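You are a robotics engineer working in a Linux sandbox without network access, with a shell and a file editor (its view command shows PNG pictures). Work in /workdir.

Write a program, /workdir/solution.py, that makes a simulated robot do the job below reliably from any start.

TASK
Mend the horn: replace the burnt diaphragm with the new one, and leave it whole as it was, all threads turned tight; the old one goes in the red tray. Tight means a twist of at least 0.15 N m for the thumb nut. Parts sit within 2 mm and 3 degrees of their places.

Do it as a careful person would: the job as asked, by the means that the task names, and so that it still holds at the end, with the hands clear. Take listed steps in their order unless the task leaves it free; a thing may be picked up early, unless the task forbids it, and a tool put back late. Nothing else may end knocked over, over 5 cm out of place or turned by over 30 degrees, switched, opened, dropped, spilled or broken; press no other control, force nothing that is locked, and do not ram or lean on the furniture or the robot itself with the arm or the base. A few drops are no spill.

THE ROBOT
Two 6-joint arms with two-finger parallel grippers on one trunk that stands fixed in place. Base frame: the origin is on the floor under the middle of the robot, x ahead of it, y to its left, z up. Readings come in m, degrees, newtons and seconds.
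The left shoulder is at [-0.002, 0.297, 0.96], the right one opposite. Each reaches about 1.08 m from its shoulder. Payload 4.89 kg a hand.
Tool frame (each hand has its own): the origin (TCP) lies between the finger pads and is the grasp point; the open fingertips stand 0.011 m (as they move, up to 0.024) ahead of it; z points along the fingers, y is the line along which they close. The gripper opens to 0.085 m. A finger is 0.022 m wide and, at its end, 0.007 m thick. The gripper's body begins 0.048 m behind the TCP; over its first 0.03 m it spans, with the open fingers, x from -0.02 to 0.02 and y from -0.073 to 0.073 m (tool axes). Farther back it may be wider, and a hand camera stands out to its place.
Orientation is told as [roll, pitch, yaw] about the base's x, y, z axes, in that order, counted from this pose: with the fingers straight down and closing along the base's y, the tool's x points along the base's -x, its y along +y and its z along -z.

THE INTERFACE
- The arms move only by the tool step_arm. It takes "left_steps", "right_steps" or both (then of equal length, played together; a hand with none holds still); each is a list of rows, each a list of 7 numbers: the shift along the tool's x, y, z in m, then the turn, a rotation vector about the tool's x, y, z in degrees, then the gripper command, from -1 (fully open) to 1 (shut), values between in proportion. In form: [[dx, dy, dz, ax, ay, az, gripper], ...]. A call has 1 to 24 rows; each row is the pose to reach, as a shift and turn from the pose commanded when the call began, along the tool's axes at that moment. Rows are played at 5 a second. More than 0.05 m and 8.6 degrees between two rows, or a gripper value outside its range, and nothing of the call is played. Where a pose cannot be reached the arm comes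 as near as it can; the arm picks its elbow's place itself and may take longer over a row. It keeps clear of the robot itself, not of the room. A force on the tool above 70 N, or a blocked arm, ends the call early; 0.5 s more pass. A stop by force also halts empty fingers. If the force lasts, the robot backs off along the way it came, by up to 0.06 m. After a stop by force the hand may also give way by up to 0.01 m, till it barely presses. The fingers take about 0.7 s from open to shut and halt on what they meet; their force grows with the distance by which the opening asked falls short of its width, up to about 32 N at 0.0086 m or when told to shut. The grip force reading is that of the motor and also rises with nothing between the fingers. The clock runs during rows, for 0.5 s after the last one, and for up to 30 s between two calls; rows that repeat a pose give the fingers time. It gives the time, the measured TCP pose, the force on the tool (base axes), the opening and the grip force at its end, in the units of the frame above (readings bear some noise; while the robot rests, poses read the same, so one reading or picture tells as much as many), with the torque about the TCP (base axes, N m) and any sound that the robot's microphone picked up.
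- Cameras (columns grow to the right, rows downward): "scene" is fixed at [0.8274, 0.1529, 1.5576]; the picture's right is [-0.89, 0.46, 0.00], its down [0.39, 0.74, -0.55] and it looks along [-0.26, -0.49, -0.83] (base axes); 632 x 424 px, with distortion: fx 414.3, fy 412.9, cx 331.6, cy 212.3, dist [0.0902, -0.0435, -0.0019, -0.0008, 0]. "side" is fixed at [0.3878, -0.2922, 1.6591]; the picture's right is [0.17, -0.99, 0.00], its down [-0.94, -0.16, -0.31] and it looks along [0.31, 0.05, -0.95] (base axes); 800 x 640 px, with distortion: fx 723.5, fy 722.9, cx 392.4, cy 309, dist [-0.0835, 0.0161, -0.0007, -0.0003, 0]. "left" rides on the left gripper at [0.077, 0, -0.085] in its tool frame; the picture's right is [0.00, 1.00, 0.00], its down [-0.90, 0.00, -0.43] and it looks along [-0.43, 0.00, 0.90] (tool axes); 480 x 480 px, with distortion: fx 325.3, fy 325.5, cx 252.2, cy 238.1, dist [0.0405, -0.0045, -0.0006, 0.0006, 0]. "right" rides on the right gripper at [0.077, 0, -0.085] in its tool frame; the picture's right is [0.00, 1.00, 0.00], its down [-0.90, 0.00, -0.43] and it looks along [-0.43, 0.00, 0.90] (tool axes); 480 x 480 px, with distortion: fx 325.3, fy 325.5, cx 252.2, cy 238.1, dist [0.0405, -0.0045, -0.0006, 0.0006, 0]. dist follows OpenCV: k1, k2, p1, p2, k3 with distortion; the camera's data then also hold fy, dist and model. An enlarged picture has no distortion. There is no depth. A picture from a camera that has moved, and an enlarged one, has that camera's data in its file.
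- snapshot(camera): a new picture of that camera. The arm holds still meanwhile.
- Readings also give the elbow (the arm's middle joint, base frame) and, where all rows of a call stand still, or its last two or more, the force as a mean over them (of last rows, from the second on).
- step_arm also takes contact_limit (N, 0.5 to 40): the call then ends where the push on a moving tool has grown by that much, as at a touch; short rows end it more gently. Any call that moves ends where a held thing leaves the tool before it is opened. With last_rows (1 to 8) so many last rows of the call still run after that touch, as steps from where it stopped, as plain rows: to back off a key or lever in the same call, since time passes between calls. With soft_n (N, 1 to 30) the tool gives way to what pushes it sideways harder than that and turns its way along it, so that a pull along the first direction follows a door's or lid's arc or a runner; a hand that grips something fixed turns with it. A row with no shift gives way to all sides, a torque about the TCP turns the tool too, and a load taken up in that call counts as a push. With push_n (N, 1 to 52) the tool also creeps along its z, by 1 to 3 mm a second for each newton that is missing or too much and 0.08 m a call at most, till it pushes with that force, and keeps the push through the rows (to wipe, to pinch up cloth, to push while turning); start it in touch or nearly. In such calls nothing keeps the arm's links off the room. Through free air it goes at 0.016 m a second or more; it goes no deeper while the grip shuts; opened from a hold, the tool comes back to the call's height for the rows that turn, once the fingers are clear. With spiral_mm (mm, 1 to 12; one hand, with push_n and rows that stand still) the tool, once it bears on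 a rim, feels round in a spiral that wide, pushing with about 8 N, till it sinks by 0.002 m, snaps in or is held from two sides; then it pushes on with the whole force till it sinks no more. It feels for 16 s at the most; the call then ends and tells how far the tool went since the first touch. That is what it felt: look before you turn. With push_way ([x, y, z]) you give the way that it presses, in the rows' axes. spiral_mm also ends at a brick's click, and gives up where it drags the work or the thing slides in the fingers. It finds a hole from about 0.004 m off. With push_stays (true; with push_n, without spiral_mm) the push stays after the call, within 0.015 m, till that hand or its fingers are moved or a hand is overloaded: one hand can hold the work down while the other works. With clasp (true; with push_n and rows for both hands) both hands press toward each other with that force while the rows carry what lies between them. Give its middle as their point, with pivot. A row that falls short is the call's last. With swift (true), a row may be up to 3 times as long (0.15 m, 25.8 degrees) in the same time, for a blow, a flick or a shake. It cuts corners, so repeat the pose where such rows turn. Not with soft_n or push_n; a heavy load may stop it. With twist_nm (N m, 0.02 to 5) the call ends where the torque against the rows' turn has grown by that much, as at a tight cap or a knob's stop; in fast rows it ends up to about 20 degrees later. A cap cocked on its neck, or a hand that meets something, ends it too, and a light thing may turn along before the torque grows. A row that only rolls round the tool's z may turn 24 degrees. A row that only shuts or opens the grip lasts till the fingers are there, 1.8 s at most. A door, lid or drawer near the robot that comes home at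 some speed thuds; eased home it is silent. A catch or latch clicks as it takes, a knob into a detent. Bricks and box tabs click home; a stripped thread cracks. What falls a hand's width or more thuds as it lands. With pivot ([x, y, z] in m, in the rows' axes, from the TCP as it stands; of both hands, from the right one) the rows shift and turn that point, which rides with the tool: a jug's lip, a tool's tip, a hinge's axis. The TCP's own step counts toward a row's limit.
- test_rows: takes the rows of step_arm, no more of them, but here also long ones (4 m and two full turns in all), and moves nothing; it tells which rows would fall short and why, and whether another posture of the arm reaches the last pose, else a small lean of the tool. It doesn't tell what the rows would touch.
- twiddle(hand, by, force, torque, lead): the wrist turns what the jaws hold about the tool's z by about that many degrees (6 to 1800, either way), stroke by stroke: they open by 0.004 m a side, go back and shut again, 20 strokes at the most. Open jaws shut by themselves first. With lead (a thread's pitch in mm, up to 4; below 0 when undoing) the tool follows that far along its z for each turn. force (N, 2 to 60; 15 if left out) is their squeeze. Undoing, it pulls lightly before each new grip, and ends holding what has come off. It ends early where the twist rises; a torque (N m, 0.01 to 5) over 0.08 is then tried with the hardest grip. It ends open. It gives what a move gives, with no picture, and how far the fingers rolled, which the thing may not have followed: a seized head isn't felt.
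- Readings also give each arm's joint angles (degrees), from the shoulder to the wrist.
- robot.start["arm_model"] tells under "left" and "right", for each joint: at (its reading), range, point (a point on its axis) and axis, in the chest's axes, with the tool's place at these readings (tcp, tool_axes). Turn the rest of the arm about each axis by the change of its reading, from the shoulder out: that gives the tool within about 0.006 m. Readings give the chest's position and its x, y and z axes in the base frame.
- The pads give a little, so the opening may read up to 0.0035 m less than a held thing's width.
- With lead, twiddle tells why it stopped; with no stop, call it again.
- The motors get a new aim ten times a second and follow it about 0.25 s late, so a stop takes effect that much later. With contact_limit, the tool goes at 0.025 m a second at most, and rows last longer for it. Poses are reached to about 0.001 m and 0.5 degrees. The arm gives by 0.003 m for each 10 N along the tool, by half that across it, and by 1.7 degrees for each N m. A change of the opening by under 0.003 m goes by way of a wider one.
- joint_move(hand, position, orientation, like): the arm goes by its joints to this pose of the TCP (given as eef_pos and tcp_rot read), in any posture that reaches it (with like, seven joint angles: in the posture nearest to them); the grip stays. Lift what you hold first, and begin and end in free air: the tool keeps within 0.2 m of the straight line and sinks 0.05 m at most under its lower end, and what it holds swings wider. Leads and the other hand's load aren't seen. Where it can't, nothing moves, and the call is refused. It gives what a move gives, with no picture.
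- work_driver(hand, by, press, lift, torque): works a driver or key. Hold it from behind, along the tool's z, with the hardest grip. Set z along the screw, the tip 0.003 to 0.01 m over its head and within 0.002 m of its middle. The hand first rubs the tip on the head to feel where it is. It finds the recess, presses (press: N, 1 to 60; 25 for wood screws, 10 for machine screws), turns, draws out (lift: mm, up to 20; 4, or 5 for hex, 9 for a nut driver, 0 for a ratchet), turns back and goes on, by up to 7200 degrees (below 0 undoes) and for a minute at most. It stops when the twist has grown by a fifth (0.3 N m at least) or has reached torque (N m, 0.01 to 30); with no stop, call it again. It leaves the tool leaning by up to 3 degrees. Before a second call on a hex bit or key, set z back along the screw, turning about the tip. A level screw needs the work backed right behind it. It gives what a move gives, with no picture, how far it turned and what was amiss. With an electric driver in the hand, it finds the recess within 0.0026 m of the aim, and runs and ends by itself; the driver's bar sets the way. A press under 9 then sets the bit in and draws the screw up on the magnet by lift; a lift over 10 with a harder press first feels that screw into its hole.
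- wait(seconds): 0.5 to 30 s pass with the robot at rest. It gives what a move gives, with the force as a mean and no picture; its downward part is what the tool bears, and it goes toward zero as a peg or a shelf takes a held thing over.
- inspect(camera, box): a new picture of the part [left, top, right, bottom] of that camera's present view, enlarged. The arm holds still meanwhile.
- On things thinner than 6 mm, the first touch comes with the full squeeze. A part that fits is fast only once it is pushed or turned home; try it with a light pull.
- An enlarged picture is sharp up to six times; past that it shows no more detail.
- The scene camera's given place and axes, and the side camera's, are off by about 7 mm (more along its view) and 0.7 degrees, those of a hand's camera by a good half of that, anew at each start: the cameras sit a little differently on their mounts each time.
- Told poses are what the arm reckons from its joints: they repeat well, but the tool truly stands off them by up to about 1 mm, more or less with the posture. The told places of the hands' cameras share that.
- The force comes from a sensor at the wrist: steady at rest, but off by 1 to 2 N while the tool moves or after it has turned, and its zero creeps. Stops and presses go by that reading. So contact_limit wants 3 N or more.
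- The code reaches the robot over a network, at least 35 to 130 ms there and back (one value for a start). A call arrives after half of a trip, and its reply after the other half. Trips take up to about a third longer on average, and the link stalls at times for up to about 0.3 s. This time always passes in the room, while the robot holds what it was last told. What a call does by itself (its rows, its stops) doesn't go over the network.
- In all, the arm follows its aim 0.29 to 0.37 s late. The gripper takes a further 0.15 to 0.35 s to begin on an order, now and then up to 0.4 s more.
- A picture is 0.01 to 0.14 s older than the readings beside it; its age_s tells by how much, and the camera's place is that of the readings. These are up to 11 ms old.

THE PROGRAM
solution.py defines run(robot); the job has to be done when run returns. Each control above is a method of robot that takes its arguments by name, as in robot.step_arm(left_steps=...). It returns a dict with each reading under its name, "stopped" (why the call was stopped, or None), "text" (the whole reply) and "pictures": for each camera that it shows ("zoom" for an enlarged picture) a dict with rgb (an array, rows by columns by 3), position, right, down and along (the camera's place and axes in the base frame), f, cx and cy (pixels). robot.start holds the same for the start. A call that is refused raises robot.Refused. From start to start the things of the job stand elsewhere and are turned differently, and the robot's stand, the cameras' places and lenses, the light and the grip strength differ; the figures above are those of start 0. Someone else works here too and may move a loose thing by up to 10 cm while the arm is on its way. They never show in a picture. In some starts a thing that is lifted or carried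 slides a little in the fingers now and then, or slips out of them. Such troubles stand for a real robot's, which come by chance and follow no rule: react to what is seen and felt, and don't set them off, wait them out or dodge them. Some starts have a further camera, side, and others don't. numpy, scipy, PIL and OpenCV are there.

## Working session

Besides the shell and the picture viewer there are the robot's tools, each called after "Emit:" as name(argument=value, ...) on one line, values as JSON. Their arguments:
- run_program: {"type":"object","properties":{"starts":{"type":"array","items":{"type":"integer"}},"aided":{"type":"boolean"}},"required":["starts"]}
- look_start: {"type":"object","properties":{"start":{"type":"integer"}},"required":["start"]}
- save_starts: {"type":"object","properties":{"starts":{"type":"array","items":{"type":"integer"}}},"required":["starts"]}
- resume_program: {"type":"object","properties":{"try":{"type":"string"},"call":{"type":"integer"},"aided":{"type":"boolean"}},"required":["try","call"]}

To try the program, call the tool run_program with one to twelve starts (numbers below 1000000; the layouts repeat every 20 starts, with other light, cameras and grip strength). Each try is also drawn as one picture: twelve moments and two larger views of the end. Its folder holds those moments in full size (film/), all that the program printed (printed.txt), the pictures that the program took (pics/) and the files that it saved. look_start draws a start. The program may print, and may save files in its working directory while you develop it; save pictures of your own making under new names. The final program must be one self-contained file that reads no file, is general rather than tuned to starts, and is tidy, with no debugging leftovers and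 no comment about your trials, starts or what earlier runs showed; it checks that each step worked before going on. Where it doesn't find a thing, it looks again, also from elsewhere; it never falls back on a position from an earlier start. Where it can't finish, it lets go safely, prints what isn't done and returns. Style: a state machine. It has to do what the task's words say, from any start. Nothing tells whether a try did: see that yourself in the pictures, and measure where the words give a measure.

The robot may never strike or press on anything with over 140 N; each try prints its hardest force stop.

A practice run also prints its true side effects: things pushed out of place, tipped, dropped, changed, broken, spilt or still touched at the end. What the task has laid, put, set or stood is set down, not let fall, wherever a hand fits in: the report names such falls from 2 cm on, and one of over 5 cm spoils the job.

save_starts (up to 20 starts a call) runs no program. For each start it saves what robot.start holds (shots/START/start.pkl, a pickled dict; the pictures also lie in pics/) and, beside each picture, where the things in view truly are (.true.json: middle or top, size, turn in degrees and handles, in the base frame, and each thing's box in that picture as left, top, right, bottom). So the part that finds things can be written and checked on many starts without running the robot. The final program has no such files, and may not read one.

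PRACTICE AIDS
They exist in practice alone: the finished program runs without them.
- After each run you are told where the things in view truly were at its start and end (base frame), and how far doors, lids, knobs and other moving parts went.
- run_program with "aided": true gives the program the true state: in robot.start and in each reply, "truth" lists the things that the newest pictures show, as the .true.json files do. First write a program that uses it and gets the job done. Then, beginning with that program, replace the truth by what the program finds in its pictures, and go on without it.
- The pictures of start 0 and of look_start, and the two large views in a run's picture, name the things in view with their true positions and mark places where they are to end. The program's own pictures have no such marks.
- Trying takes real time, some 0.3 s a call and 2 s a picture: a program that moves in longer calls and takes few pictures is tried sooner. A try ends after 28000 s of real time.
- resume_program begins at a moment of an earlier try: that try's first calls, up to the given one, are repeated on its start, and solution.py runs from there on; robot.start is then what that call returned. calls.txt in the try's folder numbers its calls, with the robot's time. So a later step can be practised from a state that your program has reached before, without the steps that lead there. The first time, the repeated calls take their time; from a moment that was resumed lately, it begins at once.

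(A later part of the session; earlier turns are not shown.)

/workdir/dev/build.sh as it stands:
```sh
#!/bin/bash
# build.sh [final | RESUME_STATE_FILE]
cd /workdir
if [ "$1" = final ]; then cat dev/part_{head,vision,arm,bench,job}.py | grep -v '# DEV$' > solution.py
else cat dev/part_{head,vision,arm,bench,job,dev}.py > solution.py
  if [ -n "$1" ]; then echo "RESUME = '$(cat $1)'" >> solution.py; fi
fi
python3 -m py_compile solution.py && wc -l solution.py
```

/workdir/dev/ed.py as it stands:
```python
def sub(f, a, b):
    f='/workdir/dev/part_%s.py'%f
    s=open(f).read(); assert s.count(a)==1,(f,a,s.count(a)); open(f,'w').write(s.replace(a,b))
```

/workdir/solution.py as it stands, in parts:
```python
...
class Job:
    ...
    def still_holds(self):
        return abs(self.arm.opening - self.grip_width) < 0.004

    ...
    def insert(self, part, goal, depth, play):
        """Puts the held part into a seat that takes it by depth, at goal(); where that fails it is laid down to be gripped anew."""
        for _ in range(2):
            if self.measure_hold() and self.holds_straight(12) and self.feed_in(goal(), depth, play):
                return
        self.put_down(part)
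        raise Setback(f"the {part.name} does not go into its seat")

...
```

```bash
cd /workdir; sed -n 400,780p dev/part_job.py; cat dev/part_dev.py
```

```text
                if 0.0015 < left < depth - 0.0012:
                    self.arm.feel(goal.shifted(offset).raised(-0.003), step=0.0012, force=7)
                    left = self.arm.pose.p[2] - goal.p[2]
                    note("   push on", round(left / MM, 1))  # DEV
            self.check_hold()
            if left <= 0.0015:
                return True
            self.arm.move(self.arm.aim.raised(depth + 0.004 - left), step=0.004)
        return False

    def insert(self, part, goal, depth, play):
        """Puts the held part into a seat that takes it by depth, at goal(); where that fails it is laid down to be gripped anew."""
        for _ in range(2):
            if self.measure_hold() and self.holds_straight(12) and self.feed_in(goal(), depth, play):
                return
        self.put_down(part)
        raise Setback(f"the {part.name} does not go into its seat")

    def free_spots(self, part, count):
        """Bare places on the bench with room round them, near the horn and in easy reach; best first."""
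        from_horn, from_arm = self.map.distances(self.horn.p), self.map.distances(self.arm.base)
        room = self.map.depth_in(self.map.bare)
        cost = from_horn - 1.5 * np.minimum(room, part.room + 0.03) - np.minimum(self.map.depth_in(~self.foreign()), 0.16)
        cost[(room < part.room) | (from_horn < 0.15) | (from_arm > 0.8) | (from_arm < 0.42)] = np.inf
        for kept in self.free_spots(self.cover, 1) if part in self.nuts and self.cover in self.mounted else []:
            cost[self.map.distances(kept) < self.cover.room + 0.03] += 1.0
        spots = []
        while len(spots) < count and np.isfinite(cost.min()):
            spots.append(self.map.points[np.unravel_index(cost.argmin(), cost.shape)])
            cost[self.map.distances(spots[-1]) < 0.05] = np.inf
        return spots

    def placing(self, part, spots, for_good=False):
        """The easiest way to lay the held part on one of the spots; unless it is for good, so that it can be stood up from there."""
        def leads_on(grip):
            pose = grip.hand @ part.in_hand
            wanted = REGRIP_COST * (round(pose.tilt / 90) + 1)
            return for_good or pose.tilt < 45 or self.easiest((g for g in part.grips(pose) if g.cost < wanted), around) is not None

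        around = self.obstacles(part)
        grips = [grip._replace(cost=grip.cost + 6 * rank) for rank, spot in enumerate(spots)
                 for grip in part.placings(spot, self.arm.easy_yaw(spot) + np.arange(-150, 151, 15), self.grip_width)]
        return self.easiest(grips, around, leads_on)

    def lay(self, part, spots, for_good=False):
        """Lays the held part on one of these spots and looks whether it stands there."""
        grip = self.placing(part, spots, for_good)
        if grip and self.holds_straight(12):
            self.travel(self.arm.within_reach(grip.hand.raised(0.035)))
            self.measure_hold()
            grip = self.placing(part, spots, for_good)
        if grip is None:
            raise Setback(f"the hand cannot lay the {part.name} down")
        spot = min(spots, key=lambda point: gap(point, (grip.hand @ part.in_hand).p))
        note("   lay", part.name, "cost", grip.cost, grip.hand, "->", grip.hand @ part.in_hand)  # DEV
        self.travel(self.arm.within_reach(grip.hand.raised(0.035)))
        if self.arm.feel(grip.hand.raised(0.006), step=0.004) or self.touch_down(grip.hand, 0.006) > 0.005:
            self.map.occupy(spot, 0.03)
            raise Setback(f"the {part.name} met something on its way down")
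        self.let_go()
        self.map.occupy(spot, part.body.radius)
        if part.pose.tilt < 30:
            self.measure(part, Pose([*part.pose.p[:2], spot[2]], turn_z(part.pose.yaw)))

    def put_down(self, part):
        """Lays the held part on a bare place of the bench."""
        outlooks = itertools.cycle(self.outlooks())
        for _ in range(6):
            spots = self.free_spots(part, 8)
            grip = self.placing(part, spots)
            if grip is None:
                self.overlook(next(outlooks), self.SURVEY_HEIGHT)
                continue
            spot = min(spots, key=lambda point: gap(point, (grip.hand @ part.in_hand).p))
            self.stand_over(spot, (0.05 if part is self.cover else 0.02, 0, 0.18))
            self.check_hold()
            self.snapshot()
            if self.map.at(self.map.depth_in(self.map.bare), spot) > part.room - 0.012:
                return self.lay(part, [spot])
        raise Setback(f"there is no room for the {part.name}")

    # ---- turning the nuts

    def grip_mounted_nut(self, nut, roll):
        """Shuts the fingers on a nut that sits on its stud, the wrist at this roll; gives the nut's height over its seat."""
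        def grip(pose):
            return self.upright_grip(nut, pose, self.arm.easy_yaw(pose.p) + roll)

        self.travel(grip(self.seat_of(nut)).hand.raised(0.035), nut.width + SPREAD)
        pose = self.measure_nut(nut)
        if pose is None:
            self.mounted.discard(nut)
            nut.pose, nut.lost = self.seat_of(nut), True
            self.look_at_horn(lambda: grip(self.seat_of(nut)).hand.raised(0.06), nut.width + SPREAD)
            self.travel(grip(self.seat_of(nut)).hand.raised(0.035))
            pose = self.measure_nut(nut)
        if pose is None:
            raise Setback(f"the {nut.name} is not on its stud")
        self.mounted.add(nut)
        nut.pose = pose
        self.close_on(nut, grip(pose))
        return pose.p[2] - self.seat_of(nut).p[2]

    def turn_nut(self, roll):
        """Rolls the wrist to this angle, following the thread; gives the torque reading there."""
        return self.arm.twist_at(roll, (roll - self.arm.roll) / 360 * THREAD_PITCH * MM)

    def check_nut(self, nut):
        if not self.still_holds():
            raise Setback(f"the {nut.name} is no longer between the fingers")

    def grip_anew(self, nut, roll):
        """Opens the fingers, rolls the wrist back and shuts them again."""
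        poses = [self.arm.aim, *self.arm.revolution(roll - self.arm.roll, 0.0)]
        self.arm.send(poses + poses[-1:] * 2, [nut.width + 0.01] * len(poses) + [0.0, 0.0])
        self.check_nut(nut)

    def wring(self, nut):
        """One tightening stroke, in steps that shorten once the nut bites; gives the twist that two readings have reached.

        The wrist's cable adds a torque that changes with the roll; it is read on the way back, with open fingers.
        """
        self.arm.grip(nut.width + 0.01)
        rolls = np.linspace(-Arm.ROLL_RANGE, Arm.ROLL_RANGE, 7)
        cable = np.polynomial.Polynomial.fit(rolls, [self.arm.twist_at(roll) for roll in rolls], 4)
        self.arm.grip(0.0)
        self.check_nut(nut)
        twists, short_steps = [0.0, 0.0], 0
        while self.arm.roll > 3 - Arm.ROLL_RANGE and twists[-2] < self.AIMED_TWIST and short_steps < 24:
            short_steps += twists[-1] > 0.1
            roll = max(self.arm.roll - (4.0 if short_steps else 22.0), -Arm.ROLL_RANGE)
            twists = sorted(twists + [self.turn_nut(roll) - cable(roll)])
        note("   twists", np.round(cable(rolls), 2), "roll", self.arm.roll, np.round(twists[2:], 2))  # DEV
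        return twists[-2]

    # ---- the states

    def find_horn(self):
        centre = np.array([0.65, 0.0, self.bench])
        views = [View(picture) for picture in self.robot.start["pictures"].values()]
        places = [point for point, _ in best_hints(views, HORN_PATCHES, centre, 0.75)[:2]] + [centre + [0, y, 0] for y in (-0.3, 0.0, 0.3)]
        for place in places:
            self.choose_arm(place)
            view = self.overlook(place, self.SURVEY_HEIGHT)
            for point, _ in rough_search(view, HORN_PATCHES, place, 0.25):
                pair = nut_pair(view, point)
                if pair is None:
                    self.stand_over(point, (-0.02, 0, 0.25))
                    pair = nut_pair(self.close_up(HORN_WHOLE, Pose(point), 30), point)
                if pair is not None:
                    self.horn = Pose(self.on_bench(pair.mean(0)), turn_z(bearing(pair[0] - pair[1])))
                    self.choose_arm(point)
                    return
        raise Setback("the horn was not found")

    def choose_arm(self, point):
        """The nearer arm is to work; the other one is drawn back."""
        arm, idle = sorted(self.arms, key=lambda candidate: candidate.distance(point))
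        if arm is not self.arm:
            self.arm = arm
            rest = Pose([idle.base[0] + 0.34, idle.base[1], self.bench + 0.43], FINGERS_DOWN)
            idle.travel(rest, rest.p[2])
            arm.move(arm.at_level(arm.aim, self.bench + self.SURVEY_HEIGHT))

    def calibrate_camera(self):
        top = self.horn.p + COVER_TOP * MM * UP
        views = []
        for roll, lean, distance in ((0, 18, 0.12), (-80, 0, 0.1), (-20, -12, 0.1), (40, 0, 0.16), (100, 0, 0.1)):
            self.travel(self.arm.facing(top, (0, 0, distance), roll, lean), Arm.FULL_OPENING)
            views.append(self.close_up(HORN_WHOLE, self.horn, 14))
        mount, pose, share = calibrate(views, self.horn)
        note("   mount", mount.round(2), pose, share, view=views[0], draw=[(HORN_WHOLE, pose)])  # DEV
        if share < self.ENOUGH_EDGES:
            raise Setback("the hand camera could not be calibrated on the horn")
        self.arm.mount, self.horn, self.bench = mount, pose, pose.p[2]

    def survey_bench(self):
        """Maps the bench and notes where the new diaphragm and the tray seem to be."""
        views = [self.overlook(place, self.SURVEY_HEIGHT + 0.04) for place in self.outlooks()]
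        self.map = BenchMap(self.horn.p)
        for view in views:
            self.map.update(view)
        for point, _ in best_hints(views, TRAY_PATCHES, self.horn.p, 0.45, 0.5)[:1]:
            self.tray = next(filter(None, (tray_outline(view, point) for view in views)), Pose(point))
        hints = best_hints(views, NEW_PATCHES, self.horn.p, 0.45, 0.5)
        self.new.pose = next((Pose(point) for point, _ in hints if self.is_open_bench(point)), None)
        note("   survey", self.new.pose, self.tray, [round(h[1], 2) for h in hints])  # DEV

    def undo_nut(self, nut):
        if nut not in self.mounted:
            return
        height = self.grip_mounted_nut(nut, -Arm.ROLL_RANGE)
        needed = max(1, int(np.ceil((THREAD_LENGTH - height / MM) / THREAD_PITCH * 180 / Arm.ROLL_RANGE)))
        for count in range(1, needed + 3):
            self.turn_nut(Arm.ROLL_RANGE)
            if count >= needed and self.lift(nut, 0.014):
                return
            self.grip_anew(nut, -Arm.ROLL_RANGE)
        raise Setback(f"the {nut.name} does not come off")

    def take_out(self, part):
        """Lifts the cover or the burnt diaphragm off the horn."""
        def grip():
            return self.upright_grip(part, self.seat_of(part), self.across_studs())

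        if part not in self.mounted:
            return
        self.look_at_horn(lambda: grip().hand.raised(0.06), part.width + SPREAD)
        part.pose = self.seat_of(part)
        self.close_on(part, grip())
        if not self.lift(part, 0.024):
            raise Setback(f"the {part.name} does not come free")

    def set_aside(self, part):
        """Sees to it that a part that has been taken off lies on the bench, away from the horn."""
        if self.held is None:
            self.locate(part)
            if gap(part.pose.p, self.horn.p) > 0.09 + part.body.radius:
                return
            self.pick(part)
        self.put_down(part)
        if part.lost:
            self.locate(part)

    def lies_in_tray(self, part):
        self.find_tray()
        if part.lost or part.pose.tilt > 30 or not self.measure(part, part.pose):
            self.locate(part)
        middle = self.tray.inverse().apply(part.pose.apply(part.body.middle))
        return np.all(np.abs(middle[:2]) < TRAY_SIZE[:2] / 2 - 0.01) and middle[2] < 0.03

    def bin_old(self, part):
        """Sees to it that the burnt diaphragm lies in the tray."""
        if self.held is None:
            if not part.lost and self.lies_in_tray(part):
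                return
            self.pick(part)
        self.find_tray()
        spots = [(0, 0), *itertools.product((0.02, -0.02), (0.01, -0.01))]
        self.lay(part, self.tray.apply([(x, y, TRAY_FLOOR) for x, y in spots]), for_good=True)
        if not self.lies_in_tray(part):
            raise Setback("the burnt diaphragm is not in the tray")

    def seat_new(self, part):
        def over_recess():
            return self.holding_at(self.seat_of(part).p, self.across_studs())

        self.fetch(part)
        self.look_at_horn(lambda: over_recess().raised(0.065).shifted(0.02 * heading(self.across_studs())))
        self.travel(over_recess().raised(0.03))
        self.insert(part, over_recess, (PLATE_TOP - RECESS_FLOOR) * MM, 0.0006)
        self.let_go()
        if not self.measure(part, self.seat_of(part)) or gap(part.pose.p, self.horn.p) > 0.003:
            raise Setback("the new diaphragm is not in its recess")
        self.mounted.add(part)

    def seat_cover(self, part):
        def over_studs():
            poses = [self.seat_of(part) @ Pose(np.zeros(3), turn_z(angle)) @ part.in_hand.inverse() for angle in (0, 180)]
            return next(pose for pose in poses if abs(self.arm.roll_at(pose)) < Arm.ROLL_RANGE - 15)

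        self.fetch(part)
        self.look_at_horn(lambda: self.arm.within_reach(over_studs().raised(0.07).shifted(-0.055 * over_studs().R[:, 0])))
        self.arm.move(over_studs().raised(0.035))
        self.insert(part, over_studs, (STUD_TOP - PLATE_TOP) * MM, 0.001)
        self.let_go()
        self.mounted.add(part)
        if not self.measure_horn(8):
            self.mounted.discard(part)
            raise Setback("the back cover is not on its studs")

    def start_nut(self, nut):
        """Sets a nut on its stud and, bearing on it lightly, gives it its first turn."""
        def on_thread(point):
            return self.holding_at(point + THREAD_LENGTH * MM * UP, self.arm.easy_yaw(point) + Arm.ROLL_RANGE)

        if nut in self.mounted:
            return
        self.fetch(nut)
        view = self.look_at_horn(lambda: on_thread(self.seat_of(nut).p).raised(0.04))
        horn, share = fit([view], STUD.moved(STUDS[self.nuts.index(nut)], 0), self.horn, [0.6, 0.6, 0, 0, 0, 0])
        note("   stud", np.round((horn.p - self.horn.p) / MM, 2), share)  # DEV
        seat = self.seat_of(nut).p + horn.p - self.horn.p
        self.insert(nut, lambda: on_thread(seat), (STUD_TOP - COVER_TOP - THREAD_LENGTH) * MM, 0.0009)
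        self.mounted.add(nut)
        self.held = None
        angle = -Arm.ROLL_RANGE - self.arm.roll
        poses = self.arm.revolution(angle, angle / 360 * THREAD_PITCH * MM, (self.arm.aim @ nut.in_hand).p)
        self.arm.play([pose.raised(-0.0008) for pose in poses])
        self.let_go()

    def tighten_nut(self, nut):
        height = self.grip_mounted_nut(nut, Arm.ROLL_RANGE)
        for count in range(int((height / MM - 0.6) / THREAD_PITCH * 180 / Arm.ROLL_RANGE)):
            if count:
                self.grip_anew(nut, Arm.ROLL_RANGE)
            self.turn_nut(-Arm.ROLL_RANGE)
        twists = [0.0]
        while len(twists) < 5 and max(twists) < self.AIMED_TWIST and sum(twist > self.TIGHT for twist in twists) < 2:
            twists.append(self.wring(nut))
        self.let_go()
        pose = self.measure_nut(nut)
        if max(twists) < self.TIGHT:
            raise Setback(f"the {nut.name} took only {max(twists):.2f} N m")
        if pose is None or pose.p[2] - self.seat_of(nut).p[2] > 0.002:
            raise Setback(f"the {nut.name} has not come down on the cover")

    def inspect_horn(self):
        self.look_at_horn(lambda: self.arm.facing(self.horn.p, (0, 0, 0.19)), Arm.FULL_OPENING)

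    def withdraw(self):
        """Puts down what is still held and takes the hand up out of the way."""
        self.take_stock()
        if self.held:
            self.put_down(self.held)
        if self.arm:
            self.arm.move(self.arm.at_level(self.arm.aim, self.bench + self.SURVEY_HEIGHT))


# ---------------------------------------------------------------- the state machine

# After a setback the machine goes back by so many states and on from there.
State = namedtuple("State", "goal action part back", defaults=(None, 0))
MOST_SETBACKS = 8


def plan(job):
    first, second = job.nuts
    return [
        State("find the horn", job.find_horn),
        State("calibrate the hand camera", job.calibrate_camera, back=1),
        State("survey the bench", job.survey_bench),
        State("undo the first nut", job.undo_nut, first),
        State("set the first nut aside", job.set_aside, first, back=1),
        State("undo the second nut", job.undo_nut, second),
        State("set the second nut aside", job.set_aside, second, back=1),
        State("lift the cover", job.take_out, job.cover),
        State("set the cover aside", job.set_aside, job.cover),
        State("lift the burnt diaphragm", job.take_out, job.old),
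        State("put the burnt diaphragm in the tray", job.bin_old, job.old),
        State("seat the new diaphragm", job.seat_new, job.new),
        State("seat the cover", job.seat_cover, job.cover),
        State("start the first nut", job.start_nut, first),
        State("tighten the first nut", job.tighten_nut, first, back=1),
        State("start the second nut", job.start_nut, second),
        State("tighten the second nut", job.tighten_nut, second, back=1),
        State("check the tray", job.bin_old, job.old),
        State("look the horn over", job.inspect_horn),
    ]


def run(robot):
    job = Job(robot)
    states = plan(job)
    index, setbacks = 0, Counter()
    job, states, index = dev_resume(robot, job, states)  # DEV
    while index < len(states) and setbacks[index] < MOST_SETBACKS:
        state = states[index]
        dev_mark(job, index, state)  # DEV
        try:
            job.take_stock()
            state.action(*[state.part] if state.part else [])
            index += 1
        except (Setback, robot.Refused) as setback:
            print(f"While trying to {state.goal}: {setback}")
            dev_setback(job)  # DEV
            setbacks[index] += 1
            index -= state.back if setbacks[index] < MOST_SETBACKS else 0
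    try:
        job.withdraw()
    except (Setback, robot.Refused) as setback:
        print(f"While withdrawing: {setback}")
    left = [state.goal for state in states[index:]]
    print("Not done: " + "; ".join(left) if left else "The horn is mended.")


import pickle, base64, zlib, io
_D = {"n": 0, "calls": 0}
RESUME = None
_print = print
def log(*a, **k):
    with open("log.txt", "a") as f: _print(*a, file=f)
def print(*a, **k):
    log(*a); _print(" ".join(map(str, a))[:110], flush=True)
def _fmt(a):
    if isinstance(a, Pose):
        R = a.R if a.R[2, 2] > 0 else a.R @ FINGERS_DOWN
        s = swing_to(R[:, 2])
        return "(%.1f %.1f %.1f|%.1f %.1f y%.1f)" % (*(a.p / MM), s[0], s[1], Pose(a.p, R).yaw)
    return "%.2f" % a if isinstance(a, float) else str(a)
def note(*a, view=None, draw=()):
    tag = ""
    if view is not None:
        _D["n"] += 1; tag = "#%d" % _D["n"]
        im = view.rgb[..., ::-1].astype(np.uint8).copy()
        for shape, pose in draw:
            w = visible_points(view, shape, pose)
            for u in view.project(pose.apply(shape.points[w])): cv2.circle(im, (int(round(u[0])), int(round(u[1]))), 1, (0, 0, 255), -1)
        cv2.imwrite("ov_%03d.jpg" % _D["n"], im)
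        with open("view_%03d.pkl" % _D["n"], "wb") as f:
            pickle.dump(dict(jpg=cv2.imencode(".png", view.rgb.round().astype(np.uint8))[1], cam=(view.camera.p, view.camera.R), focal=view.focal, centre=view.centre, dist=view.dist,
                             tool=view.tool and (view.tool.p, view.tool.R), opening=view.opening, what=" ".join(map(_fmt, a)), poses=[(p.p, p.R) for _, p in draw]), f)
    log(*map(_fmt, a), tag)
def _enc(v):
    if isinstance(v, Pose): return ("P", v.p.tolist(), v.R.tolist())
    if isinstance(v, np.ndarray): return ("A", v.tolist())
    return ("V", v)
def _dec(t): return Pose(t[1], t[2]) if t[0] == "P" else np.array(t[1]) if t[0] == "A" else t[1]
def _pack(view):
    things = lambda l: [(p.p, p.R, [tuple(s) for s in solids]) for p, solids in l]
    return dict(jpg=cv2.imencode(".png", view.rgb.round().astype(np.uint8))[1], cam=(view.camera.p, view.camera.R), focal=view.focal, centre=view.centre, dist=view.dist,
                tool=view.tool and (view.tool.p, view.tool.R), opening=view.opening, blockers=things(view.blockers), lookalikes=things(view.lookalikes))
def dev_views(job, part, views, centre, reach, pose, match):
    _D["n"] += 1
    ims = []
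    for view in views:
        im = view.rgb[..., ::-1].astype(np.uint8).copy()
        for u in view.project(pose.apply(part.body.points[visible_points(view, part.body, pose)])): cv2.circle(im, (int(round(u[0])), int(round(u[1]))), 1, (0, 0, 255), -1)
        ims.append(cv2.resize(im, (480, 480)))
    cv2.imwrite("loc_%03d.jpg" % _D["n"], np.hstack(ims))
    with open("loc_%03d.pkl" % _D["n"], "wb") as f:
        pickle.dump(dict(views=[_pack(v) for v in views], part=part.name, centre=centre, reach=reach, pose=(pose.p, pose.R), match=match, truth=dev_truth(part), bench=job.bench, horn=(job.horn.p, job.horn.R)), f)
    log("   LOCATE", part.name, "at", (centre / MM).round(), reach, "-> middle", (pose.apply(part.body.middle) / MM).round(1), "tilt %.0f dir %.0f match %.2f" % (pose.tilt, bearing(pose.R[:, 2]), match), "#%d" % _D["n"], "TRUE", dev_truth(part))
def dev_truth(part):
    return [(t.get("centre"), t.get("tilt"), t.get("yaw")) for t in _D.get("truth", []) if t["name"] in part.name]
def dev_mark(job, index, state):
    t = job.arm.reply["t"] if job.arm else 0
    log("== %d %s t=%s calls=%d" % (index, state.goal, t, _D["calls"]), flush=True)
    _D["job"], _D["index"] = job, index
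    if job.map is None: return
    d = dict(index=index, side=job.arm.side, job={k: _enc(getattr(job, k)) for k in ("bench", "horn", "tray", "grip_width")}, centre=job.map.points.mean((0, 1)).tolist(),
             layers={k: np.packbits(getattr(job.map, k)).tobytes() for k in ("bare", "seen", "ever_bare")},
             parts=[{k: _enc(getattr(p, k)) for k in ("pose", "in_hand", "lost")} for p in job.parts], mounted=[p in job.mounted for p in job.parts], held=[p is job.held for p in job.parts],
             arms=[{k: _enc(getattr(a, k)) for k in ("aim", "asked_opening", "mount", "base", "camera_in_hand")} for a in job.arms],
             lens=[{k: _enc(v) for k, v in a.lens.items() if k != "rgb"} for a in job.arms], cams=list(job.robot.start["pictures"]), calls=_D["calls"])
    with open("state_%04d.txt" % _D["calls"], "w") as f: f.write(base64.b64encode(zlib.compress(pickle.dumps(d))).decode())
    cv2.imwrite("map_%02d.png" % index, np.dstack([job.map.bare, job.map.ever_bare, job.foreign()]).astype(np.uint8) * 255)
def dev_setback(job):
    if job.arm:
        note("   REPLY", job.arm.reply["stopped"], job.arm.pose, job.arm.opening, "calls", _D["calls"])
class _Counting:
    def __init__(s, robot): s._r = robot; s.start = robot.start; s.Refused = robot.Refused
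    def __getattr__(s, name):
        def call(**kw):
            r = getattr(s._r, name)(**kw); _D["calls"] += 1
            t = r.get("truth")
            if t: _D["truth"] = t["things"] if isinstance(t, dict) else t
            for l in r["text"].split("\n"):
                if "sound" in l or "heard" in l or "microphone" in l: log("   SOUND", _D["calls"], l)
            return r
        return call
def dev_load(job, d):
    for k, v in d["job"].items(): setattr(job, k, _dec(v))
    job.map = BenchMap(np.array(d["centre"])); n = job.map.bare.size
    for k, v in d["layers"].items(): setattr(job.map, k, np.unpackbits(np.frombuffer(v, np.uint8))[:n].reshape(job.map.bare.shape) > 0)
    for p, e in zip(job.parts, d["parts"]):
        for k, v in e.items(): setattr(p, k, _dec(v))
    job.mounted = {p for p, m in zip(job.parts, d["mounted"]) if m}; job.held = next((p for p, h in zip(job.parts, d["held"]) if h), None)
    for a, e in zip(job.arms, d["arms"]):
        for k, v in e.items(): setattr(a, k, _dec(v))
    job.arm = next(a for a in job.arms if a.side == d["side"]); _D["calls"] = d["calls"]
def dev_resume(robot, job, states):
    index = 0
    if RESUME is not None:
        dev_load(job, _D["state"]); index = _D["state"]["index"]
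    if "experiment" in globals():
        return experiment(job, states, index)
    return job, states, index
_run = run
def run(robot):
    r = _Counting(robot)
    if RESUME is not None:
        d = _D["state"] = pickle.loads(zlib.decompress(base64.b64decode(RESUME)))
        r.start = dict(robot.start)
        if "right_eef_pos" not in r.start: r.start.update(robot.wait(seconds=0.5)); d["calls"] += 1
        r.start["arm_model"] = {s: {"point": [[0.06, 0.42 * k, 0]]} for s, k in (("left", 1), ("right", -1))}
        r.start["pictures"] = {c: None for c in d["cams"]}
        for s, l in zip(("left", "right"), d["lens"]): r.start["pictures"][s] = dict({k: _dec(v) for k, v in l.items()}, rgb=np.zeros((480, 480, 3), np.uint8))
    _run(r)
```

```bash
cd /workdir; cat dev/ed.py; python3 - <<'E'
import sys; sys.path.insert(0,'dev')
from ed import sub
sub('job','''        if not self.still_holds() if self.held else self.arm and self.arm.asked_opening == 0:
''','''        slipped_out = self.held and not self.still_holds()
        shut_empty = self.arm and not self.held and self.arm.asked_opening == 0
        if slipped_out or shut_empty:
''')
E
dev/build.sh; cat dev/chaos.py >> solution.py; python3 -m py_compile solution.py; cat dev/part_vision.py
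```

```text
def sub(f, a, b):
    f='/workdir/dev/part_%s.py'%f
    s=open(f).read(); assert s.count(a)==1,(f,a,s.count(a)); open(f,'w').write(s.replace(a,b))
1890 solution.py
# ---------------------------------------------------------------- colours

def tints(rgb):
    """Red against blue, and red plus blue against green, both independent of brightness."""
    r, g, b = np.moveaxis(np.log(rgb + 6.0), -1, 0)
    return r - b, r + b - 2 * g


def green(rgb):
    warm, pink = tints(rgb)
    return (pink < -0.18) & (np.abs(warm) < 0.35)


def blue(rgb):
    warm, pink = tints(rgb)
    return (warm < -0.24) & (pink > -0.14)


def brass(rgb):
    warm, pink = tints(rgb)
    return (warm > 0.4) & (pink < -0.38) | (warm > 0.15) & (pink < -0.12) & (rgb[..., 1] > 225)


def polished_brass(rgb):
    return brass(rgb) | (rgb[..., 1] > 215)


def brown(rgb):
    warm, pink = tints(rgb)
    return (warm > 0.3) & (pink > -0.45) & (pink < 0.3)


def burnt(rgb):
    warm, pink = tints(rgb)
    return (warm > 0.0) & (pink > -0.08) & (pink < 0.3) & (rgb.max(-1) < 160)


def red(rgb):
    warm, pink = tints(rgb)
    return (warm > 0.4) & (pink > 0.35)


def steel(rgb):
    warm, pink = tints(rgb)
    return (np.abs(warm) < 0.35) & (np.abs(pink) < 0.18) & (rgb.max(-1) > 50)


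def dark(rgb):
    return rgb[..., 1] < 95


def anything(rgb):
    return np.ones(rgb.shape[:-1], bool)


def unlike(*tests):
    return lambda rgb: ~np.any([test(rgb) for test in tests], axis=0)


# ---------------------------------------------------------------- the parts

# A circular edge about the part's z; it shows on the side given, between the colours given.
Rim = namedtuple("Rim", "x z radius inside outside side", defaults=(anything, anything, "all"))
# An upright cylinder that hides what lies behind it.
Solid = namedtuple("Solid", "x foot top radius")
# A ring-shaped patch of one colour at a height, for the rough search.
Patch = namedtuple("Patch", "z inner outer colour")


def hidden(solids, eye, points):
    """Which points lie behind one of the solids, all in the solids' axes."""
    ray = points - eye
    end = 1 - 0.0007 / np.linalg.norm(ray, axis=-1)
    drop = np.where(np.abs(ray[..., 2]) < 1e-9, 1e-9, ray[..., 2])
    behind = np.zeros(end.shape, bool)
    for solid in solids:
        foot, top = ((z * MM - eye[2]) / drop for z in (solid.foot, solid.top))
        enter, leave = np.maximum(np.minimum(foot, top), 0), np.minimum(np.maximum(foot, top), end)
        start, level = eye[:2] - [solid.x * MM, 0], ray[..., :2]
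        nearest = np.clip(-(level @ start) / (np.sum(level ** 2, axis=-1) + 1e-12), enter, leave)
        behind |= (enter <= leave) & (np.linalg.norm(start + nearest[..., None] * level, axis=-1) < solid.radius * MM)
    return behind


def skin(solids):
    """Points a few millimetres apart on the tops and walls of the solids."""
    rings = [(solid.x, z, radius) for solid in solids
             for z, radius in [(solid.top, r) for r in np.arange(solid.radius, 0, -3)]
             + [(z, solid.radius) for z in np.arange(solid.foot, solid.top, 3)]]
    angles = [np.linspace(0, 2 * np.pi, int(2 * radius) + 1, endpoint=False) for _, _, radius in rings]
    return np.concatenate([np.column_stack([x + radius * np.cos(a), radius * np.sin(a), z + 0 * a])
                           for (x, z, radius), a in zip(rings, angles)]) * MM


class Shape:
    """Points along a part's rims, for laying its drawing over a picture."""

    def __init__(self, rims, solids=()):
        self.rims, self.solids = list(rims), list(solids)
        counts = [int(np.clip(2.5 * rim.radius, 20, 90)) for rim in self.rims]
        self.owner = np.repeat(np.arange(len(counts)), counts)
        angle = np.concatenate([np.arange(n) * 2 * np.pi / n for n in counts])
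        self.outward = np.column_stack([np.cos(angle), np.sin(angle), 0 * angle])
        x, z, radius = np.array([rim[:3] for rim in self.rims], float)[self.owner].T
        self.points = (np.column_stack([x, 0 * x, z]) + radius[:, None] * self.outward) * MM
        self.side = np.array([rim.side for rim in self.rims])[self.owner]
        self.along = np.where((self.side == "flank")[:, None], UP, np.cross(UP, self.outward))
        self.length = np.where(self.side == "flank", 1.0, 2 * np.pi * radius / np.array(counts)[self.owner])
        self.middle = (self.points.min(0) + self.points.max(0)) / 2
        self.radius = np.linalg.norm(self.points - self.middle, axis=1).max()
        self.outlines = [np.array([[s.x, 0, z] + s.radius * heading(a) for z in (s.foot, s.top) for a in range(0, 360, 15)]) * MM
                         for s in self.solids]
        self.in_sight = sum({"all": 1.0, "near": 0.5, "far": 0.5, "flank": 0.13}[side] for side in self.side)

    def moved(self, x, z):
        return Shape([r._replace(x=r.x + x, z=r.z + z) for r in self.rims],
                     [Solid(s.x + x, s.foot + z, s.top + z, s.radius) for s in self.solids])

    def __add__(self, other):
        return Shape(self.rims + other.rims, self.solids + other.solids)

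    def seen_from(self, eye):
        """Which points show as edges to an eye at this place in the part's axes."""
        sight = (eye - self.points)[:, :2]
        facing = np.sum(self.outward[:, :2] * sight, axis=1) / (np.linalg.norm(sight, axis=1) + 1e-9)
        wanted = np.select([self.side == "near", self.side == "far", self.side == "flank"],
                           [facing > 0, facing <= 0, np.abs(facing) < 0.2], True)
        return wanted & ~hidden(self.solids, eye, self.points)

    def hull(self, margin):
        """Solids that hide all of the part and a margin (mm) round it."""
        discs = [Solid(rim.x, rim.z, rim.z, rim.radius) for rim in self.rims]
        return [solid._replace(radius=solid.radius + margin) for solid in self.solids + discs]


def all_round(solids, faces=()):
    """The shape of a part made of these solids, with these rims on its faces, to be seen from any side."""
    ends = [Rim(s.x, z, s.radius) for s in solids for z in (s.foot, s.top)]
    flanks = [Rim(s.x, z, s.radius, side="flank") for s in solids for z in np.arange(s.foot + 1, s.top, 2)]
    return Shape(ends + flanks + list(faces), [s._replace(radius=s.radius - 0.3) for s in solids])


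BENCH_GUESS = 0.72
PLATE_TOP, RECESS_FLOOR, COVER_TOP, STUD_TOP, NUT_HEIGHT = 63, 58, 67, 81, 32
STUDS = (42, -42)
THREAD_PITCH, THREAD_LENGTH = 1.0, 6.6

NUT = Shape([Rim(0, 32, 11.05, polished_brass), Rim(0, 32, 3.25, dark, polished_brass), Rim(0, 20.5, 11.9, side="near"), Rim(0, 0, 6.5)]
            + [Rim(0, z, 11.9, side="flank") for z in range(21, 32, 2)] + [Rim(0, z, 6.5, side="flank") for z in range(1, 12, 2)],
            [Solid(0, 20, 32, 11.4), Solid(0, 0, 20, 6.2)])
COVER_BODY = Shape([Rim(0, 3.8, 52, blue, unlike(blue), "far"), Rim(0, 0, 52, blue, unlike(blue), "near"),
                    Rim(0, 20.4, 28, blue, blue, "near")], [Solid(0, 4, 21, 27.7)])
COVER_HOLES = Shape([Rim(x, 3.8, 3.5, anything, blue) for x in STUDS])
DIAPHRAGM = Shape([Rim(0, 14, 23, unlike(green)), Rim(0, 14, 19, anything, unlike(green))], [Solid(0, 0, 14, 23)])
PLATE = Shape([Rim(0, PLATE_TOP, 52, steel)])
STUD = Shape([Rim(0, STUD_TOP, 2.05, steel), Rim(0, 79.6, 3, unlike(blue), anything, "far")]
             + [Rim(0, z, 3, unlike(blue), anything, "flank") for z in (69, 71, 73, 75, 77, 79)])
HORN_CLOSED = COVER_BODY.moved(0, PLATE_TOP)
HORN_WHOLE = HORN_CLOSED + NUT.moved(STUDS[0], COVER_TOP) + NUT.moved(STUDS[1], COVER_TOP)

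HORN_SOLIDS = [Solid(0, 0, 6, 78), Solid(0, 0, PLATE_TOP, 52), *(Solid(x, PLATE_TOP, STUD_TOP, 3) for x in STUDS)]
NUT_ALL_ROUND = all_round([Solid(0, 20, 32, 11.8), Solid(0, 0, 20, 6.5)], [Rim(0, z, 3.25) for z in (0, 32)])
COVER_ALL_ROUND = all_round([Solid(0, 0, 3.8, 52), Solid(0, 3.8, 20.4, 28)])
DIAPHRAGM_ALL_ROUND = all_round([Solid(0, 0, 14, 23)], [Rim(0, 14, 19), Rim(0, 19, 0.5)])
TRAY_SIZE, TRAY_FLOOR = np.array([0.12, 0.1, 0.025]), 0.004

HORN_PATCHES = [Patch(6, 60, 76, brown), Patch(0, 86, 98, green), Patch(65, 0, 50, unlike(green, brown))]
NUT_PATCHES = [Patch(32, 0, 2.2, dark), Patch(32, 4.5, 10, polished_brass), Patch(32, 20, 26, unlike(brass))]
NEW_PATCHES = [Patch(14, 0, 22, steel), Patch(14, 17, 23, steel), Patch(7, 32, 42, green)]
TRAY_PATCHES = [Patch(15, 0, 56, red), Patch(15, 84, 96, unlike(red))]


def blot(colour, inner, outer):
    """Patches for a thing of this colour that lies any way up, between these radii in size."""
    return [Patch(10, 0, inner, colour), Patch(10, outer, outer + 8, unlike(colour))]


# ---------------------------------------------------------------- pictures

class View:
    """A picture with its camera; mount corrects the camera's told place (mm) and axes (degrees)."""

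    def __init__(self, picture, mount=np.zeros(6), tool=None, opening=0.0):
        self.rgb = cv2.GaussianBlur(picture["rgb"].astype(np.float32), (0, 0), 0.8)
        axes = np.column_stack([picture[key] for key in ("right", "down", "along")])
        self.told = Pose(picture["position"], Rotation.from_matrix(axes).as_matrix())
        self.focal = np.array([picture["f"], picture.get("fy", picture["f"])])
        self.centre = np.array([picture["cx"], picture["cy"]])
        self.dist = np.array(picture.get("dist", np.zeros(5)), float)
        self.tool, self.opening = tool, opening
        self.blockers, self.lookalikes = [], []
        self.set_mount(mount)

    def set_mount(self, mount):
        self.camera = self.told @ Pose(mount[:3] * MM, turn(mount[3:]))

    def project(self, points):
        q = (np.asarray(points) - self.camera.p) @ self.camera.R
        depth = np.maximum(q[..., 2], 0.01)
        x, y = np.clip(q[..., 0] / depth, -1.5, 1.5), np.clip(q[..., 1] / depth, -1.5, 1.5)
        k1, k2, p1, p2, k3 = self.dist
        r2 = x * x + y * y
        k = 1 + r2 * (k1 + r2 * (k2 + r2 * k3))
        bent = [x * k + 2 * p1 * x * y + p2 * (r2 + 2 * x * x), y * k + p1 * (r2 + 2 * y * y) + 2 * p2 * x * y]
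        return np.stack(bent, -1) * self.focal + self.centre

    def scale(self, points):
        """Pixels to the millimetre at these points."""
        return self.focal[0] * MM / ((points - self.camera.p) @ self.camera.R[:, 2])

    def sample(self, pixels):
        pixels = pixels.astype(np.float32)
        return cv2.remap(self.rgb, pixels[..., 0], pixels[..., 1], cv2.INTER_LINEAR, borderMode=cv2.BORDER_REPLICATE)

    def behind(self, things, points):
        """Which points lie behind one of these things, each a pose with its solids."""
        masks = [hidden(solids, pose.inverse().apply(self.camera.p), pose.inverse().apply(points)) for pose, solids in things]
        return np.any([np.zeros(points.shape[:-1], bool), *masks], axis=0)

    def shows(self, points):
        """Which points lie in the picture, not behind the gripper, a known part, or on a sight line to a lookalike."""
        pixels = self.project(points)
        seen = np.all((pixels > 3) & (pixels < np.array(self.rgb.shape[1::-1]) - 4), axis=-1)
        if self.tool is not None:
            tip, half = fingertip(self.opening), self.opening / 2
            for z in np.r_[tip + 0.001, np.arange(0.015, -0.07, -0.007)]:
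                x, y, between = self.crossing(points, self.tool, z)
                inner = half - 0.001 if z > -0.045 else -1.0
                outer = half + 0.012 if z > 0.01 else 0.076
                seen &= ~(between & (np.abs(x) < (0.013 if z > -0.01 else 0.023)) & (np.abs(y) > inner) & (np.abs(y) < outer))
        return seen & ~self.behind(self.blockers, points) & ~self.behind(self.lookalikes, 2 * points - self.camera.p)

    def crossing(self, points, frame, z):
        """Where the sight lines to these points cross the level z of a frame, and whether in front of them."""
        inverse = frame.inverse()
        eye, points = inverse.apply(self.camera.p), inverse.apply(points)
        drop = points[..., 2] - eye[2]
        share = (z - eye[2]) / np.where(np.abs(drop) < 1e-6, 1e-6, drop)
        x, y = (eye[i] + share * (points[..., i] - eye[i]) for i in range(2))
        return x, y, (share > 0) & (share < 0.995)


def level_grid(centre, reach, step):
    """Points on a level square about a centre."""
    ticks = np.arange(-reach, reach + step / 2, step)
    x, y = np.meshgrid(ticks, ticks, indexing="ij")
    return np.stack([x, y, 0 * x], -1) + centre


def rough_search(view, patches, centre, reach, least=0.25):
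    """Places within reach of centre, on its level, where the picture shows these patches; best first."""
    largest = max(patch.outer for patch in patches) * MM
    step = max(largest / 40, reach / 250)
    grid = level_grid(centre, reach + largest, step)
    score = np.ones(grid.shape[:2], np.float32)
    for patch in patches:
        points = grid + patch.z * MM * UP
        seen = view.shows(points)
        radius = np.linalg.norm(level_grid(np.zeros(3), np.ceil(patch.outer * MM / step) * step, step), axis=-1) / MM
        kernel = ((radius >= patch.inner) & (radius <= patch.outer)).astype(np.float32)
        kernel /= max(kernel.sum(), 1)
        hit = seen & patch.colour(view.sample(view.project(points)))
        hits, shown = (cv2.filter2D(m.astype(np.float32), -1, kernel, borderType=cv2.BORDER_CONSTANT) for m in (hit, seen))
        score *= np.maximum(hits, 0) / np.maximum(shown, 0.7)
    score = cv2.GaussianBlur(score, (0, 0), 1.0)
    score[np.linalg.norm(grid - centre, axis=-1) > reach] = 0
    found = []
    while score.max() > least and len(found) < 4:
        point = grid[np.unravel_index(score.argmax(), score.shape)]
        found.append((point, float(score.max())))
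        score[np.linalg.norm(grid - point, axis=-1) < largest] = 0
    return found


def best_hints(views, patches, centre, reach, least=0.25):
    """What the rough search finds in any of these views; best first, each place once."""
    hints = sorted((hint for view in views for hint in rough_search(view, patches, centre, reach, least)), key=lambda hint: -hint[1])
    return [hint for i, hint in enumerate(hints) if all(gap(hint[0], other[0]) > 0.04 for other in hints[:i])]


def tray_outline(view, point):
    """Middle and bearing of the long side of the red tray about this point, or None."""
    grid = level_grid(point, 0.11, MM)
    rim = grid + TRAY_SIZE[2] * UP
    mask = (red(view.sample(view.project(rim))) & view.shows(rim)).astype(np.uint8)
    _, labels, stats, _ = cv2.connectedComponentsWithStats(cv2.morphologyEx(mask, cv2.MORPH_OPEN, np.ones((3, 3))))
    if len(stats) < 2:
        return None
    largest = 1 + stats[1:, cv2.CC_STAT_AREA].argmax()
    corners = cv2.boxPoints(cv2.minAreaRect((grid[labels == largest][:, :2] / MM).astype(np.float32)))
    short, long = sorted([corners[1] - corners[0], corners[2] - corners[1]], key=np.linalg.norm)
    if np.abs(np.linalg.norm([long, short], axis=1) * MM - TRAY_SIZE[:2]).max() > 0.02:
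        return None
    return Pose([*corners.mean(0) * MM, point[2]], turn_z(bearing(long)))


def visible_points(view, shape, pose):
    return np.flatnonzero(shape.seen_from(pose.inverse().apply(view.camera.p)) & view.shows(pose.apply(shape.points)))


def rim_pixels(view, shape, which, places, axes):
    """Pixels of the rim points and the outward normals there, for one or many poses."""
    def project(local):
        return view.project(local @ np.swapaxes(axes, -1, -2) + places[..., None, :])

    points, outward = shape.points[which], shape.outward[which]
    pixels = project(points)
    along = project(points + 1e-4 * shape.along[which]) - pixels
    normal = np.stack([along[..., 1], -along[..., 0]], -1) / (np.linalg.norm(along, axis=-1, keepdims=True) + 1e-12)
    sign = np.sign(np.sum(normal * (project(points + 1e-4 * outward) - pixels), axis=-1, keepdims=True))
    return pixels, normal * sign


def edge_evidence(view, shape, which, pixels, normal, span):
    """Contrast across the rims at these pixels (last axis: rim points), and whether the colours are right."""
    inner, outer = view.sample(pixels - span * normal), view.sample(pixels + span * normal)
    contrast = np.linalg.norm(inner - outer, axis=-1)
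    inner, outer = view.sample(pixels - (span + 1.5) * normal), view.sample(pixels + (span + 1.5) * normal)
    right = np.zeros(contrast.shape, bool)
    for index, rim in enumerate(shape.rims):
        own = shape.owner[which] == index
        right[:, own] = rim.inside(inner[:, own]) & rim.outside(outer[:, own])
    return contrast, right


def nudged(pose, steps, frame):
    """Places and axes of a pose after steps (shift in mm, turn in degrees) along a frame's axes."""
    steps = np.asarray(steps, float)
    return pose.p + steps[..., :3] @ frame.T * MM, turn(steps[..., 3:] @ frame.T) @ pose.R


def scan(view, shape, pose, ranges, frame=np.eye(3)):
    """The pose on a grid about this one whose rims lie best on edges; ranges: {coordinate: (reach, step)}."""
    which = visible_points(view, shape, pose)
    if len(which) < 10:
        return pose
    ticks = [np.arange(-ranges[i][0], ranges[i][0] + 1e-6, ranges[i][1]) if i in ranges else [0.0] for i in range(6)]
    steps = np.array(list(itertools.product(*ticks)))
    weight = np.bincount(shape.owner)[shape.owner[which]] ** -0.5
    span = max(1.2, 0.4 * float(view.scale(pose.p)))
    scores = []
    for batch in np.array_split(steps, 1 + len(steps) // 1000):
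        pixels, normal = rim_pixels(view, shape, which, *nudged(pose, batch, frame))
        contrast, right = edge_evidence(view, shape, which, pixels, normal, span)
        scores.append((right * contrast / (contrast + 25)) @ weight)
    return Pose(*nudged(pose, steps[np.concatenate(scores).argmax()], frame))


def find_edges(view, shape, pose, width):
    """For each visible rim point the edge within width (mm) of it: point, pixel, normal, scale, found."""
    which = visible_points(view, shape, pose)
    if not len(which):
        return which, np.zeros((0, 2)), np.zeros((0, 2)), np.zeros(0), np.zeros(0, bool)
    pixels, normal = rim_pixels(view, shape, which, pose.p, pose.R)
    scale = view.scale(pose.apply(shape.points[which]))
    ticks = np.linspace(-1, 1, 25)
    reach = width * scale + 1.0
    contrast, right = edge_evidence(view, shape, which, pixels + (ticks[:, None] * reach)[..., None] * normal, normal, 1.2)
    peak = right[1:-1] & (contrast[1:-1] >= contrast[:-2]) & (contrast[1:-1] >= contrast[2:])
    merit = peak * contrast[1:-1] * np.exp(-ticks[1:-1, None] ** 2)
    best, column = merit.argmax(0) + 1, np.arange(len(which))
    before, top, after = (contrast[best + k, column] for k in (-1, 0, 1))
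    shift = ticks[best] + np.clip((after - before) / (2 * (2 * top - before - after) + 1e-6), -1, 1) * (ticks[1] - ticks[0])
    return which, pixels + (shift * reach)[:, None] * normal, normal, scale, merit.max(0) > 5


def fit(views, shape, pose, spread, frame=np.eye(3), mount=None):
    """Lays a shape over the edges in the views; spread tells how far each coordinate may be off.

    Gives the pose and the share of visible rim points that lie on an edge. A mount is refined in place.
    """
    spread = np.maximum(np.r_[spread, [] if mount is None else [3, 3, 3, 0.5, 0.5, 0.5]], 1e-4)
    first_mount = None if mount is None else mount.copy()

    def settle(x):
        if mount is not None:
            mount[:] = first_mount + x[6:]
            for view in views:
                view.set_mount(mount)
        return Pose(*nudged(pose, x[:6], frame))

    def misses(x):
        points = settle(x).apply(shape.points)
        return np.concatenate([(np.sum((view.project(points[which]) - pixels) * normal, axis=1) / scale)[found]
                               for view, (which, pixels, normal, scale, found) in zip(views, edges)])

    x = np.zeros(len(spread))
    for width in (1.2, 0.8, 0.5, 0.4):
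        edges = [find_edges(view, shape, settle(x), width) for view in views]
        for _ in range(3):
            miss = misses(x)
            slope = np.column_stack([(misses(x + 0.01 * unit) - miss) / 0.01 for unit in np.eye(len(x))])
            weight = 1 / (1 + (miss / (0.3 * width)) ** 2) / 0.25 ** 2
            x -= np.linalg.solve(slope.T * weight @ slope + np.diag(spread ** -2), slope.T * weight @ miss + x / spread ** 2)
    visible = sum(len(edge[0]) for edge in edges)
    share = np.sum(np.abs(misses(x)) < 0.3) / max(visible, 0.35 * shape.in_sight * len(views))
    return settle(x), float(share)


class Imprint:
    """What a view shows on the level through a point: which way its edges run, and where it has a colour."""

    EDGE_COST = 0.15

    def __init__(self, view, colour, centre, reach, step):
        self.view, self.level, self.step = view, Pose(centre), step
        self.slant = (centre - view.camera.p)[:2] / (view.camera.p[2] - centre[2])
        self.half = int(np.ceil(reach / step))
        points = level_grid(centre, self.half * step, step / 2)
        rgb = view.sample(view.project(points))
        slope_x, slope_y = np.gradient(np.sqrt(rgb + 6.0), axis=(0, 1))
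        edge = np.sum((slope_x + 1j * slope_y) ** 2, axis=-1)
        edge /= np.abs(edge) + 0.15
        layers = np.dstack([edge.real, edge.imag, 2.0 * colour(rgb) - 1]) * view.shows(points)[..., None]
        self.layers = np.ascontiguousarray(cv2.GaussianBlur(layers.astype(np.float32), (0, 0), 1.5)[::2, ::2])

    def cells(self, points):
        return np.stack(self.view.crossing(points, self.level, 0.0)[:2], -1) / self.step

    def stencil(self, shape, pose, half):
        """The layers that the shape would give in this pose, out to half cells from the middle."""
        which = shape.seen_from(pose.inverse().apply(self.view.camera.p))
        cells = self.cells(pose.apply(shape.points[which]))
        run = (self.cells(pose.apply(shape.points[which] + MM * shape.along[which])) - cells) @ [1, 1j]
        edge = -run ** 2 / (np.abs(run) + 1e-9) * shape.length[which] / (2 * np.pi * shape.radius / self.step)
        kernel = np.zeros((2 * half + 1, 2 * half + 1, 3), np.float32)
        np.add.at(kernel, tuple(np.clip(np.rint(cells).astype(int) + half, 0, 2 * half).T), np.column_stack([edge.real, edge.imag, 0 * edge.real]))
        cover = np.zeros((4 * (2 * half + 1),) * 2, np.float32)
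        for outline in shape.outlines:
            corners = np.rint(4 * (self.cells(pose.apply(outline))[:, ::-1] + half) + 1.5).astype(np.int32)
            cv2.fillConvexPoly(cover, cv2.convexHull(corners), 1.0)
        kernel[..., 2] = cv2.resize(cover, kernel.shape[:2], interpolation=cv2.INTER_AREA) / (2 * (shape.radius / self.step) ** 2)
        return kernel

    def match(self, shape, pose, half):
        """How well the shape matches at each level shift from this pose."""
        stencil = self.stencil(shape, pose, half)
        return cv2.matchTemplate(self.layers, stencil, cv2.TM_CCORR) - self.EDGE_COST * np.linalg.norm(stencil[..., :2], axis=-1).sum()

    def support(self, shape, pose):
        """The share of the shape's rims that lie on edges, and how far its body has the colour (-1 to 1), at best within five cells."""
        stencil = self.stencil(shape, pose, self.half - 5)
        parts = [stencil * np.float32(mask) for mask in ([1, 1, 0], [0, 0, 1])]
        return [cv2.matchTemplate(self.layers, part, cv2.TM_CCORR).max() / np.linalg.norm(part, axis=-1).sum() for part in parts]


def best_pose(views, shape, colour, centre, reach, rise, step, axes):
    """The best match of a shape with its middle within reach and rise of the centre, along one of these axes."""
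    half, span = int(1.2 * shape.radius / step) + 1, int(reach / step)
    heights = np.arange(-rise, rise + step, 2 * step)
    imprints = [Imprint(view, colour, centre, reach + rise + (half + 2) * step, step) for view in views]
    corners = [[np.rint(np.clip(imprint.slant, -1, 1) * height / step).astype(int) + imprint.half - half - span for imprint in imprints]
               for height in heights]
    best, best_score = None, -np.inf
    for axis in axes:
        pose = Pose(centre, axes_along(axis)) @ Pose(-shape.middle)
        maps = [imprint.match(shape, pose, half) for imprint in imprints]
        for height, starts in zip(heights, corners):
            total = sum(m[i:i + 2 * span + 1, j:j + 2 * span + 1] for m, (i, j) in zip(maps, starts))
            _, score, _, (j, i) = cv2.minMaxLoc(total)
            if score > best_score:
                best, best_score = pose.shifted([(i - span) * step, (j - span) * step, height]), score
    return best, best_score / len(views)


def any_pose(views, shape, colour, centre, reach, floor):
    """The likeliest pose of a part that may lie any way up over a floor, from views of it from several sides."""
    step = shape.radius / 16
    pose, _ = best_pose(views, shape, colour, centre, reach, 0.024, step, directions(15))
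    found = []
    for side in (1, -1):
        axes = directions(4, 16) @ (side * pose.R).T
        rough, _ = best_pose(views, shape, colour, pose.apply(shape.middle), 2.5 * step, 5 * step, step / 2, axes)
        axes = directions(2, 4) @ rough.R.T
        fine, match = best_pose(views, shape, colour, rough.apply(shape.middle), step, 1.5 * step, 0.0005, axes)
        sunk = floor - fine.apply(shape.points)[:, 2].min()
        found.append((fine, match - 0.08 * max(0.0, sunk / MM - 3)))
    return max(found, key=lambda result: result[1])[0]


def borne_out(views, shape, colour, pose):
    """Whether two of the views at least show a part of this shape and colour in this pose."""
    middle = pose.apply(shape.middle)
    edges, tones = np.transpose([Imprint(view, colour, middle, 1.4 * shape.radius, 0.0005).support(shape, pose) for view in views])
    note("   support", np.round(edges, 2), np.sort(edges)[-2], tones.mean())  # DEV
    return np.sort(edges)[-2] > 0.31 and tones.mean() > -0.2


def nut_tops(view, horn):
    """Where the view shows tops of nuts at the height that they have on the closed horn near this point."""
    return [point + NUT_HEIGHT * MM * UP for point, _ in rough_search(view, NUT_PATCHES, horn + COVER_TOP * MM * UP, 0.075)]


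def nut_pair(view, horn):
    """The two nuts' tops on the closed horn near this point, or None."""
    pairs = itertools.combinations(nut_tops(view, horn), 2)
    return next((np.array([a, b]) for a, b in pairs if abs(gap(a, b) - 0.084) < 0.014), None)


def calibrate(views, horn):
    """The hand camera's mount and the whole horn's pose from views of it all round, and the quality of the fit."""
    tops = np.array([[x, 0, COVER_TOP + NUT_HEIGHT] for x in STUDS]) * MM
    sightings = []
    for view in views:
        found = nut_tops(view, horn.p)
        for top in tops:
            point = next((point for point in found if gap(point, horn.apply(top)) < 0.022), None)
            if point is not None:
                sightings.append((view, top, view.project(point), view.scale(point)))
    if len(sightings) < 7:
        return np.zeros(6), horn, 0.0

    def settle(x):
        for view in views:
            view.set_mount(x[:6])
        return Pose(horn.p + x[6:9] * MM, turn_z(x[9]) @ horn.R)

    def misses(x):
        pose = settle(x)
        return np.concatenate([(view.project(pose.apply(top)) - pixel) / scale for view, top, pixel, scale in sightings]
                              + [0.4 * x[:6] / [4, 4, 8, 0.5, 0.5, 0.5]])

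    x = least_squares(misses, np.zeros(10), loss="soft_l1").x
    mount = x[:6].copy()
    pose, share = fit(views, HORN_WHOLE, settle(x), [5, 5, 5, 0, 0, 3], mount=mount)
    return mount, pose, share
```

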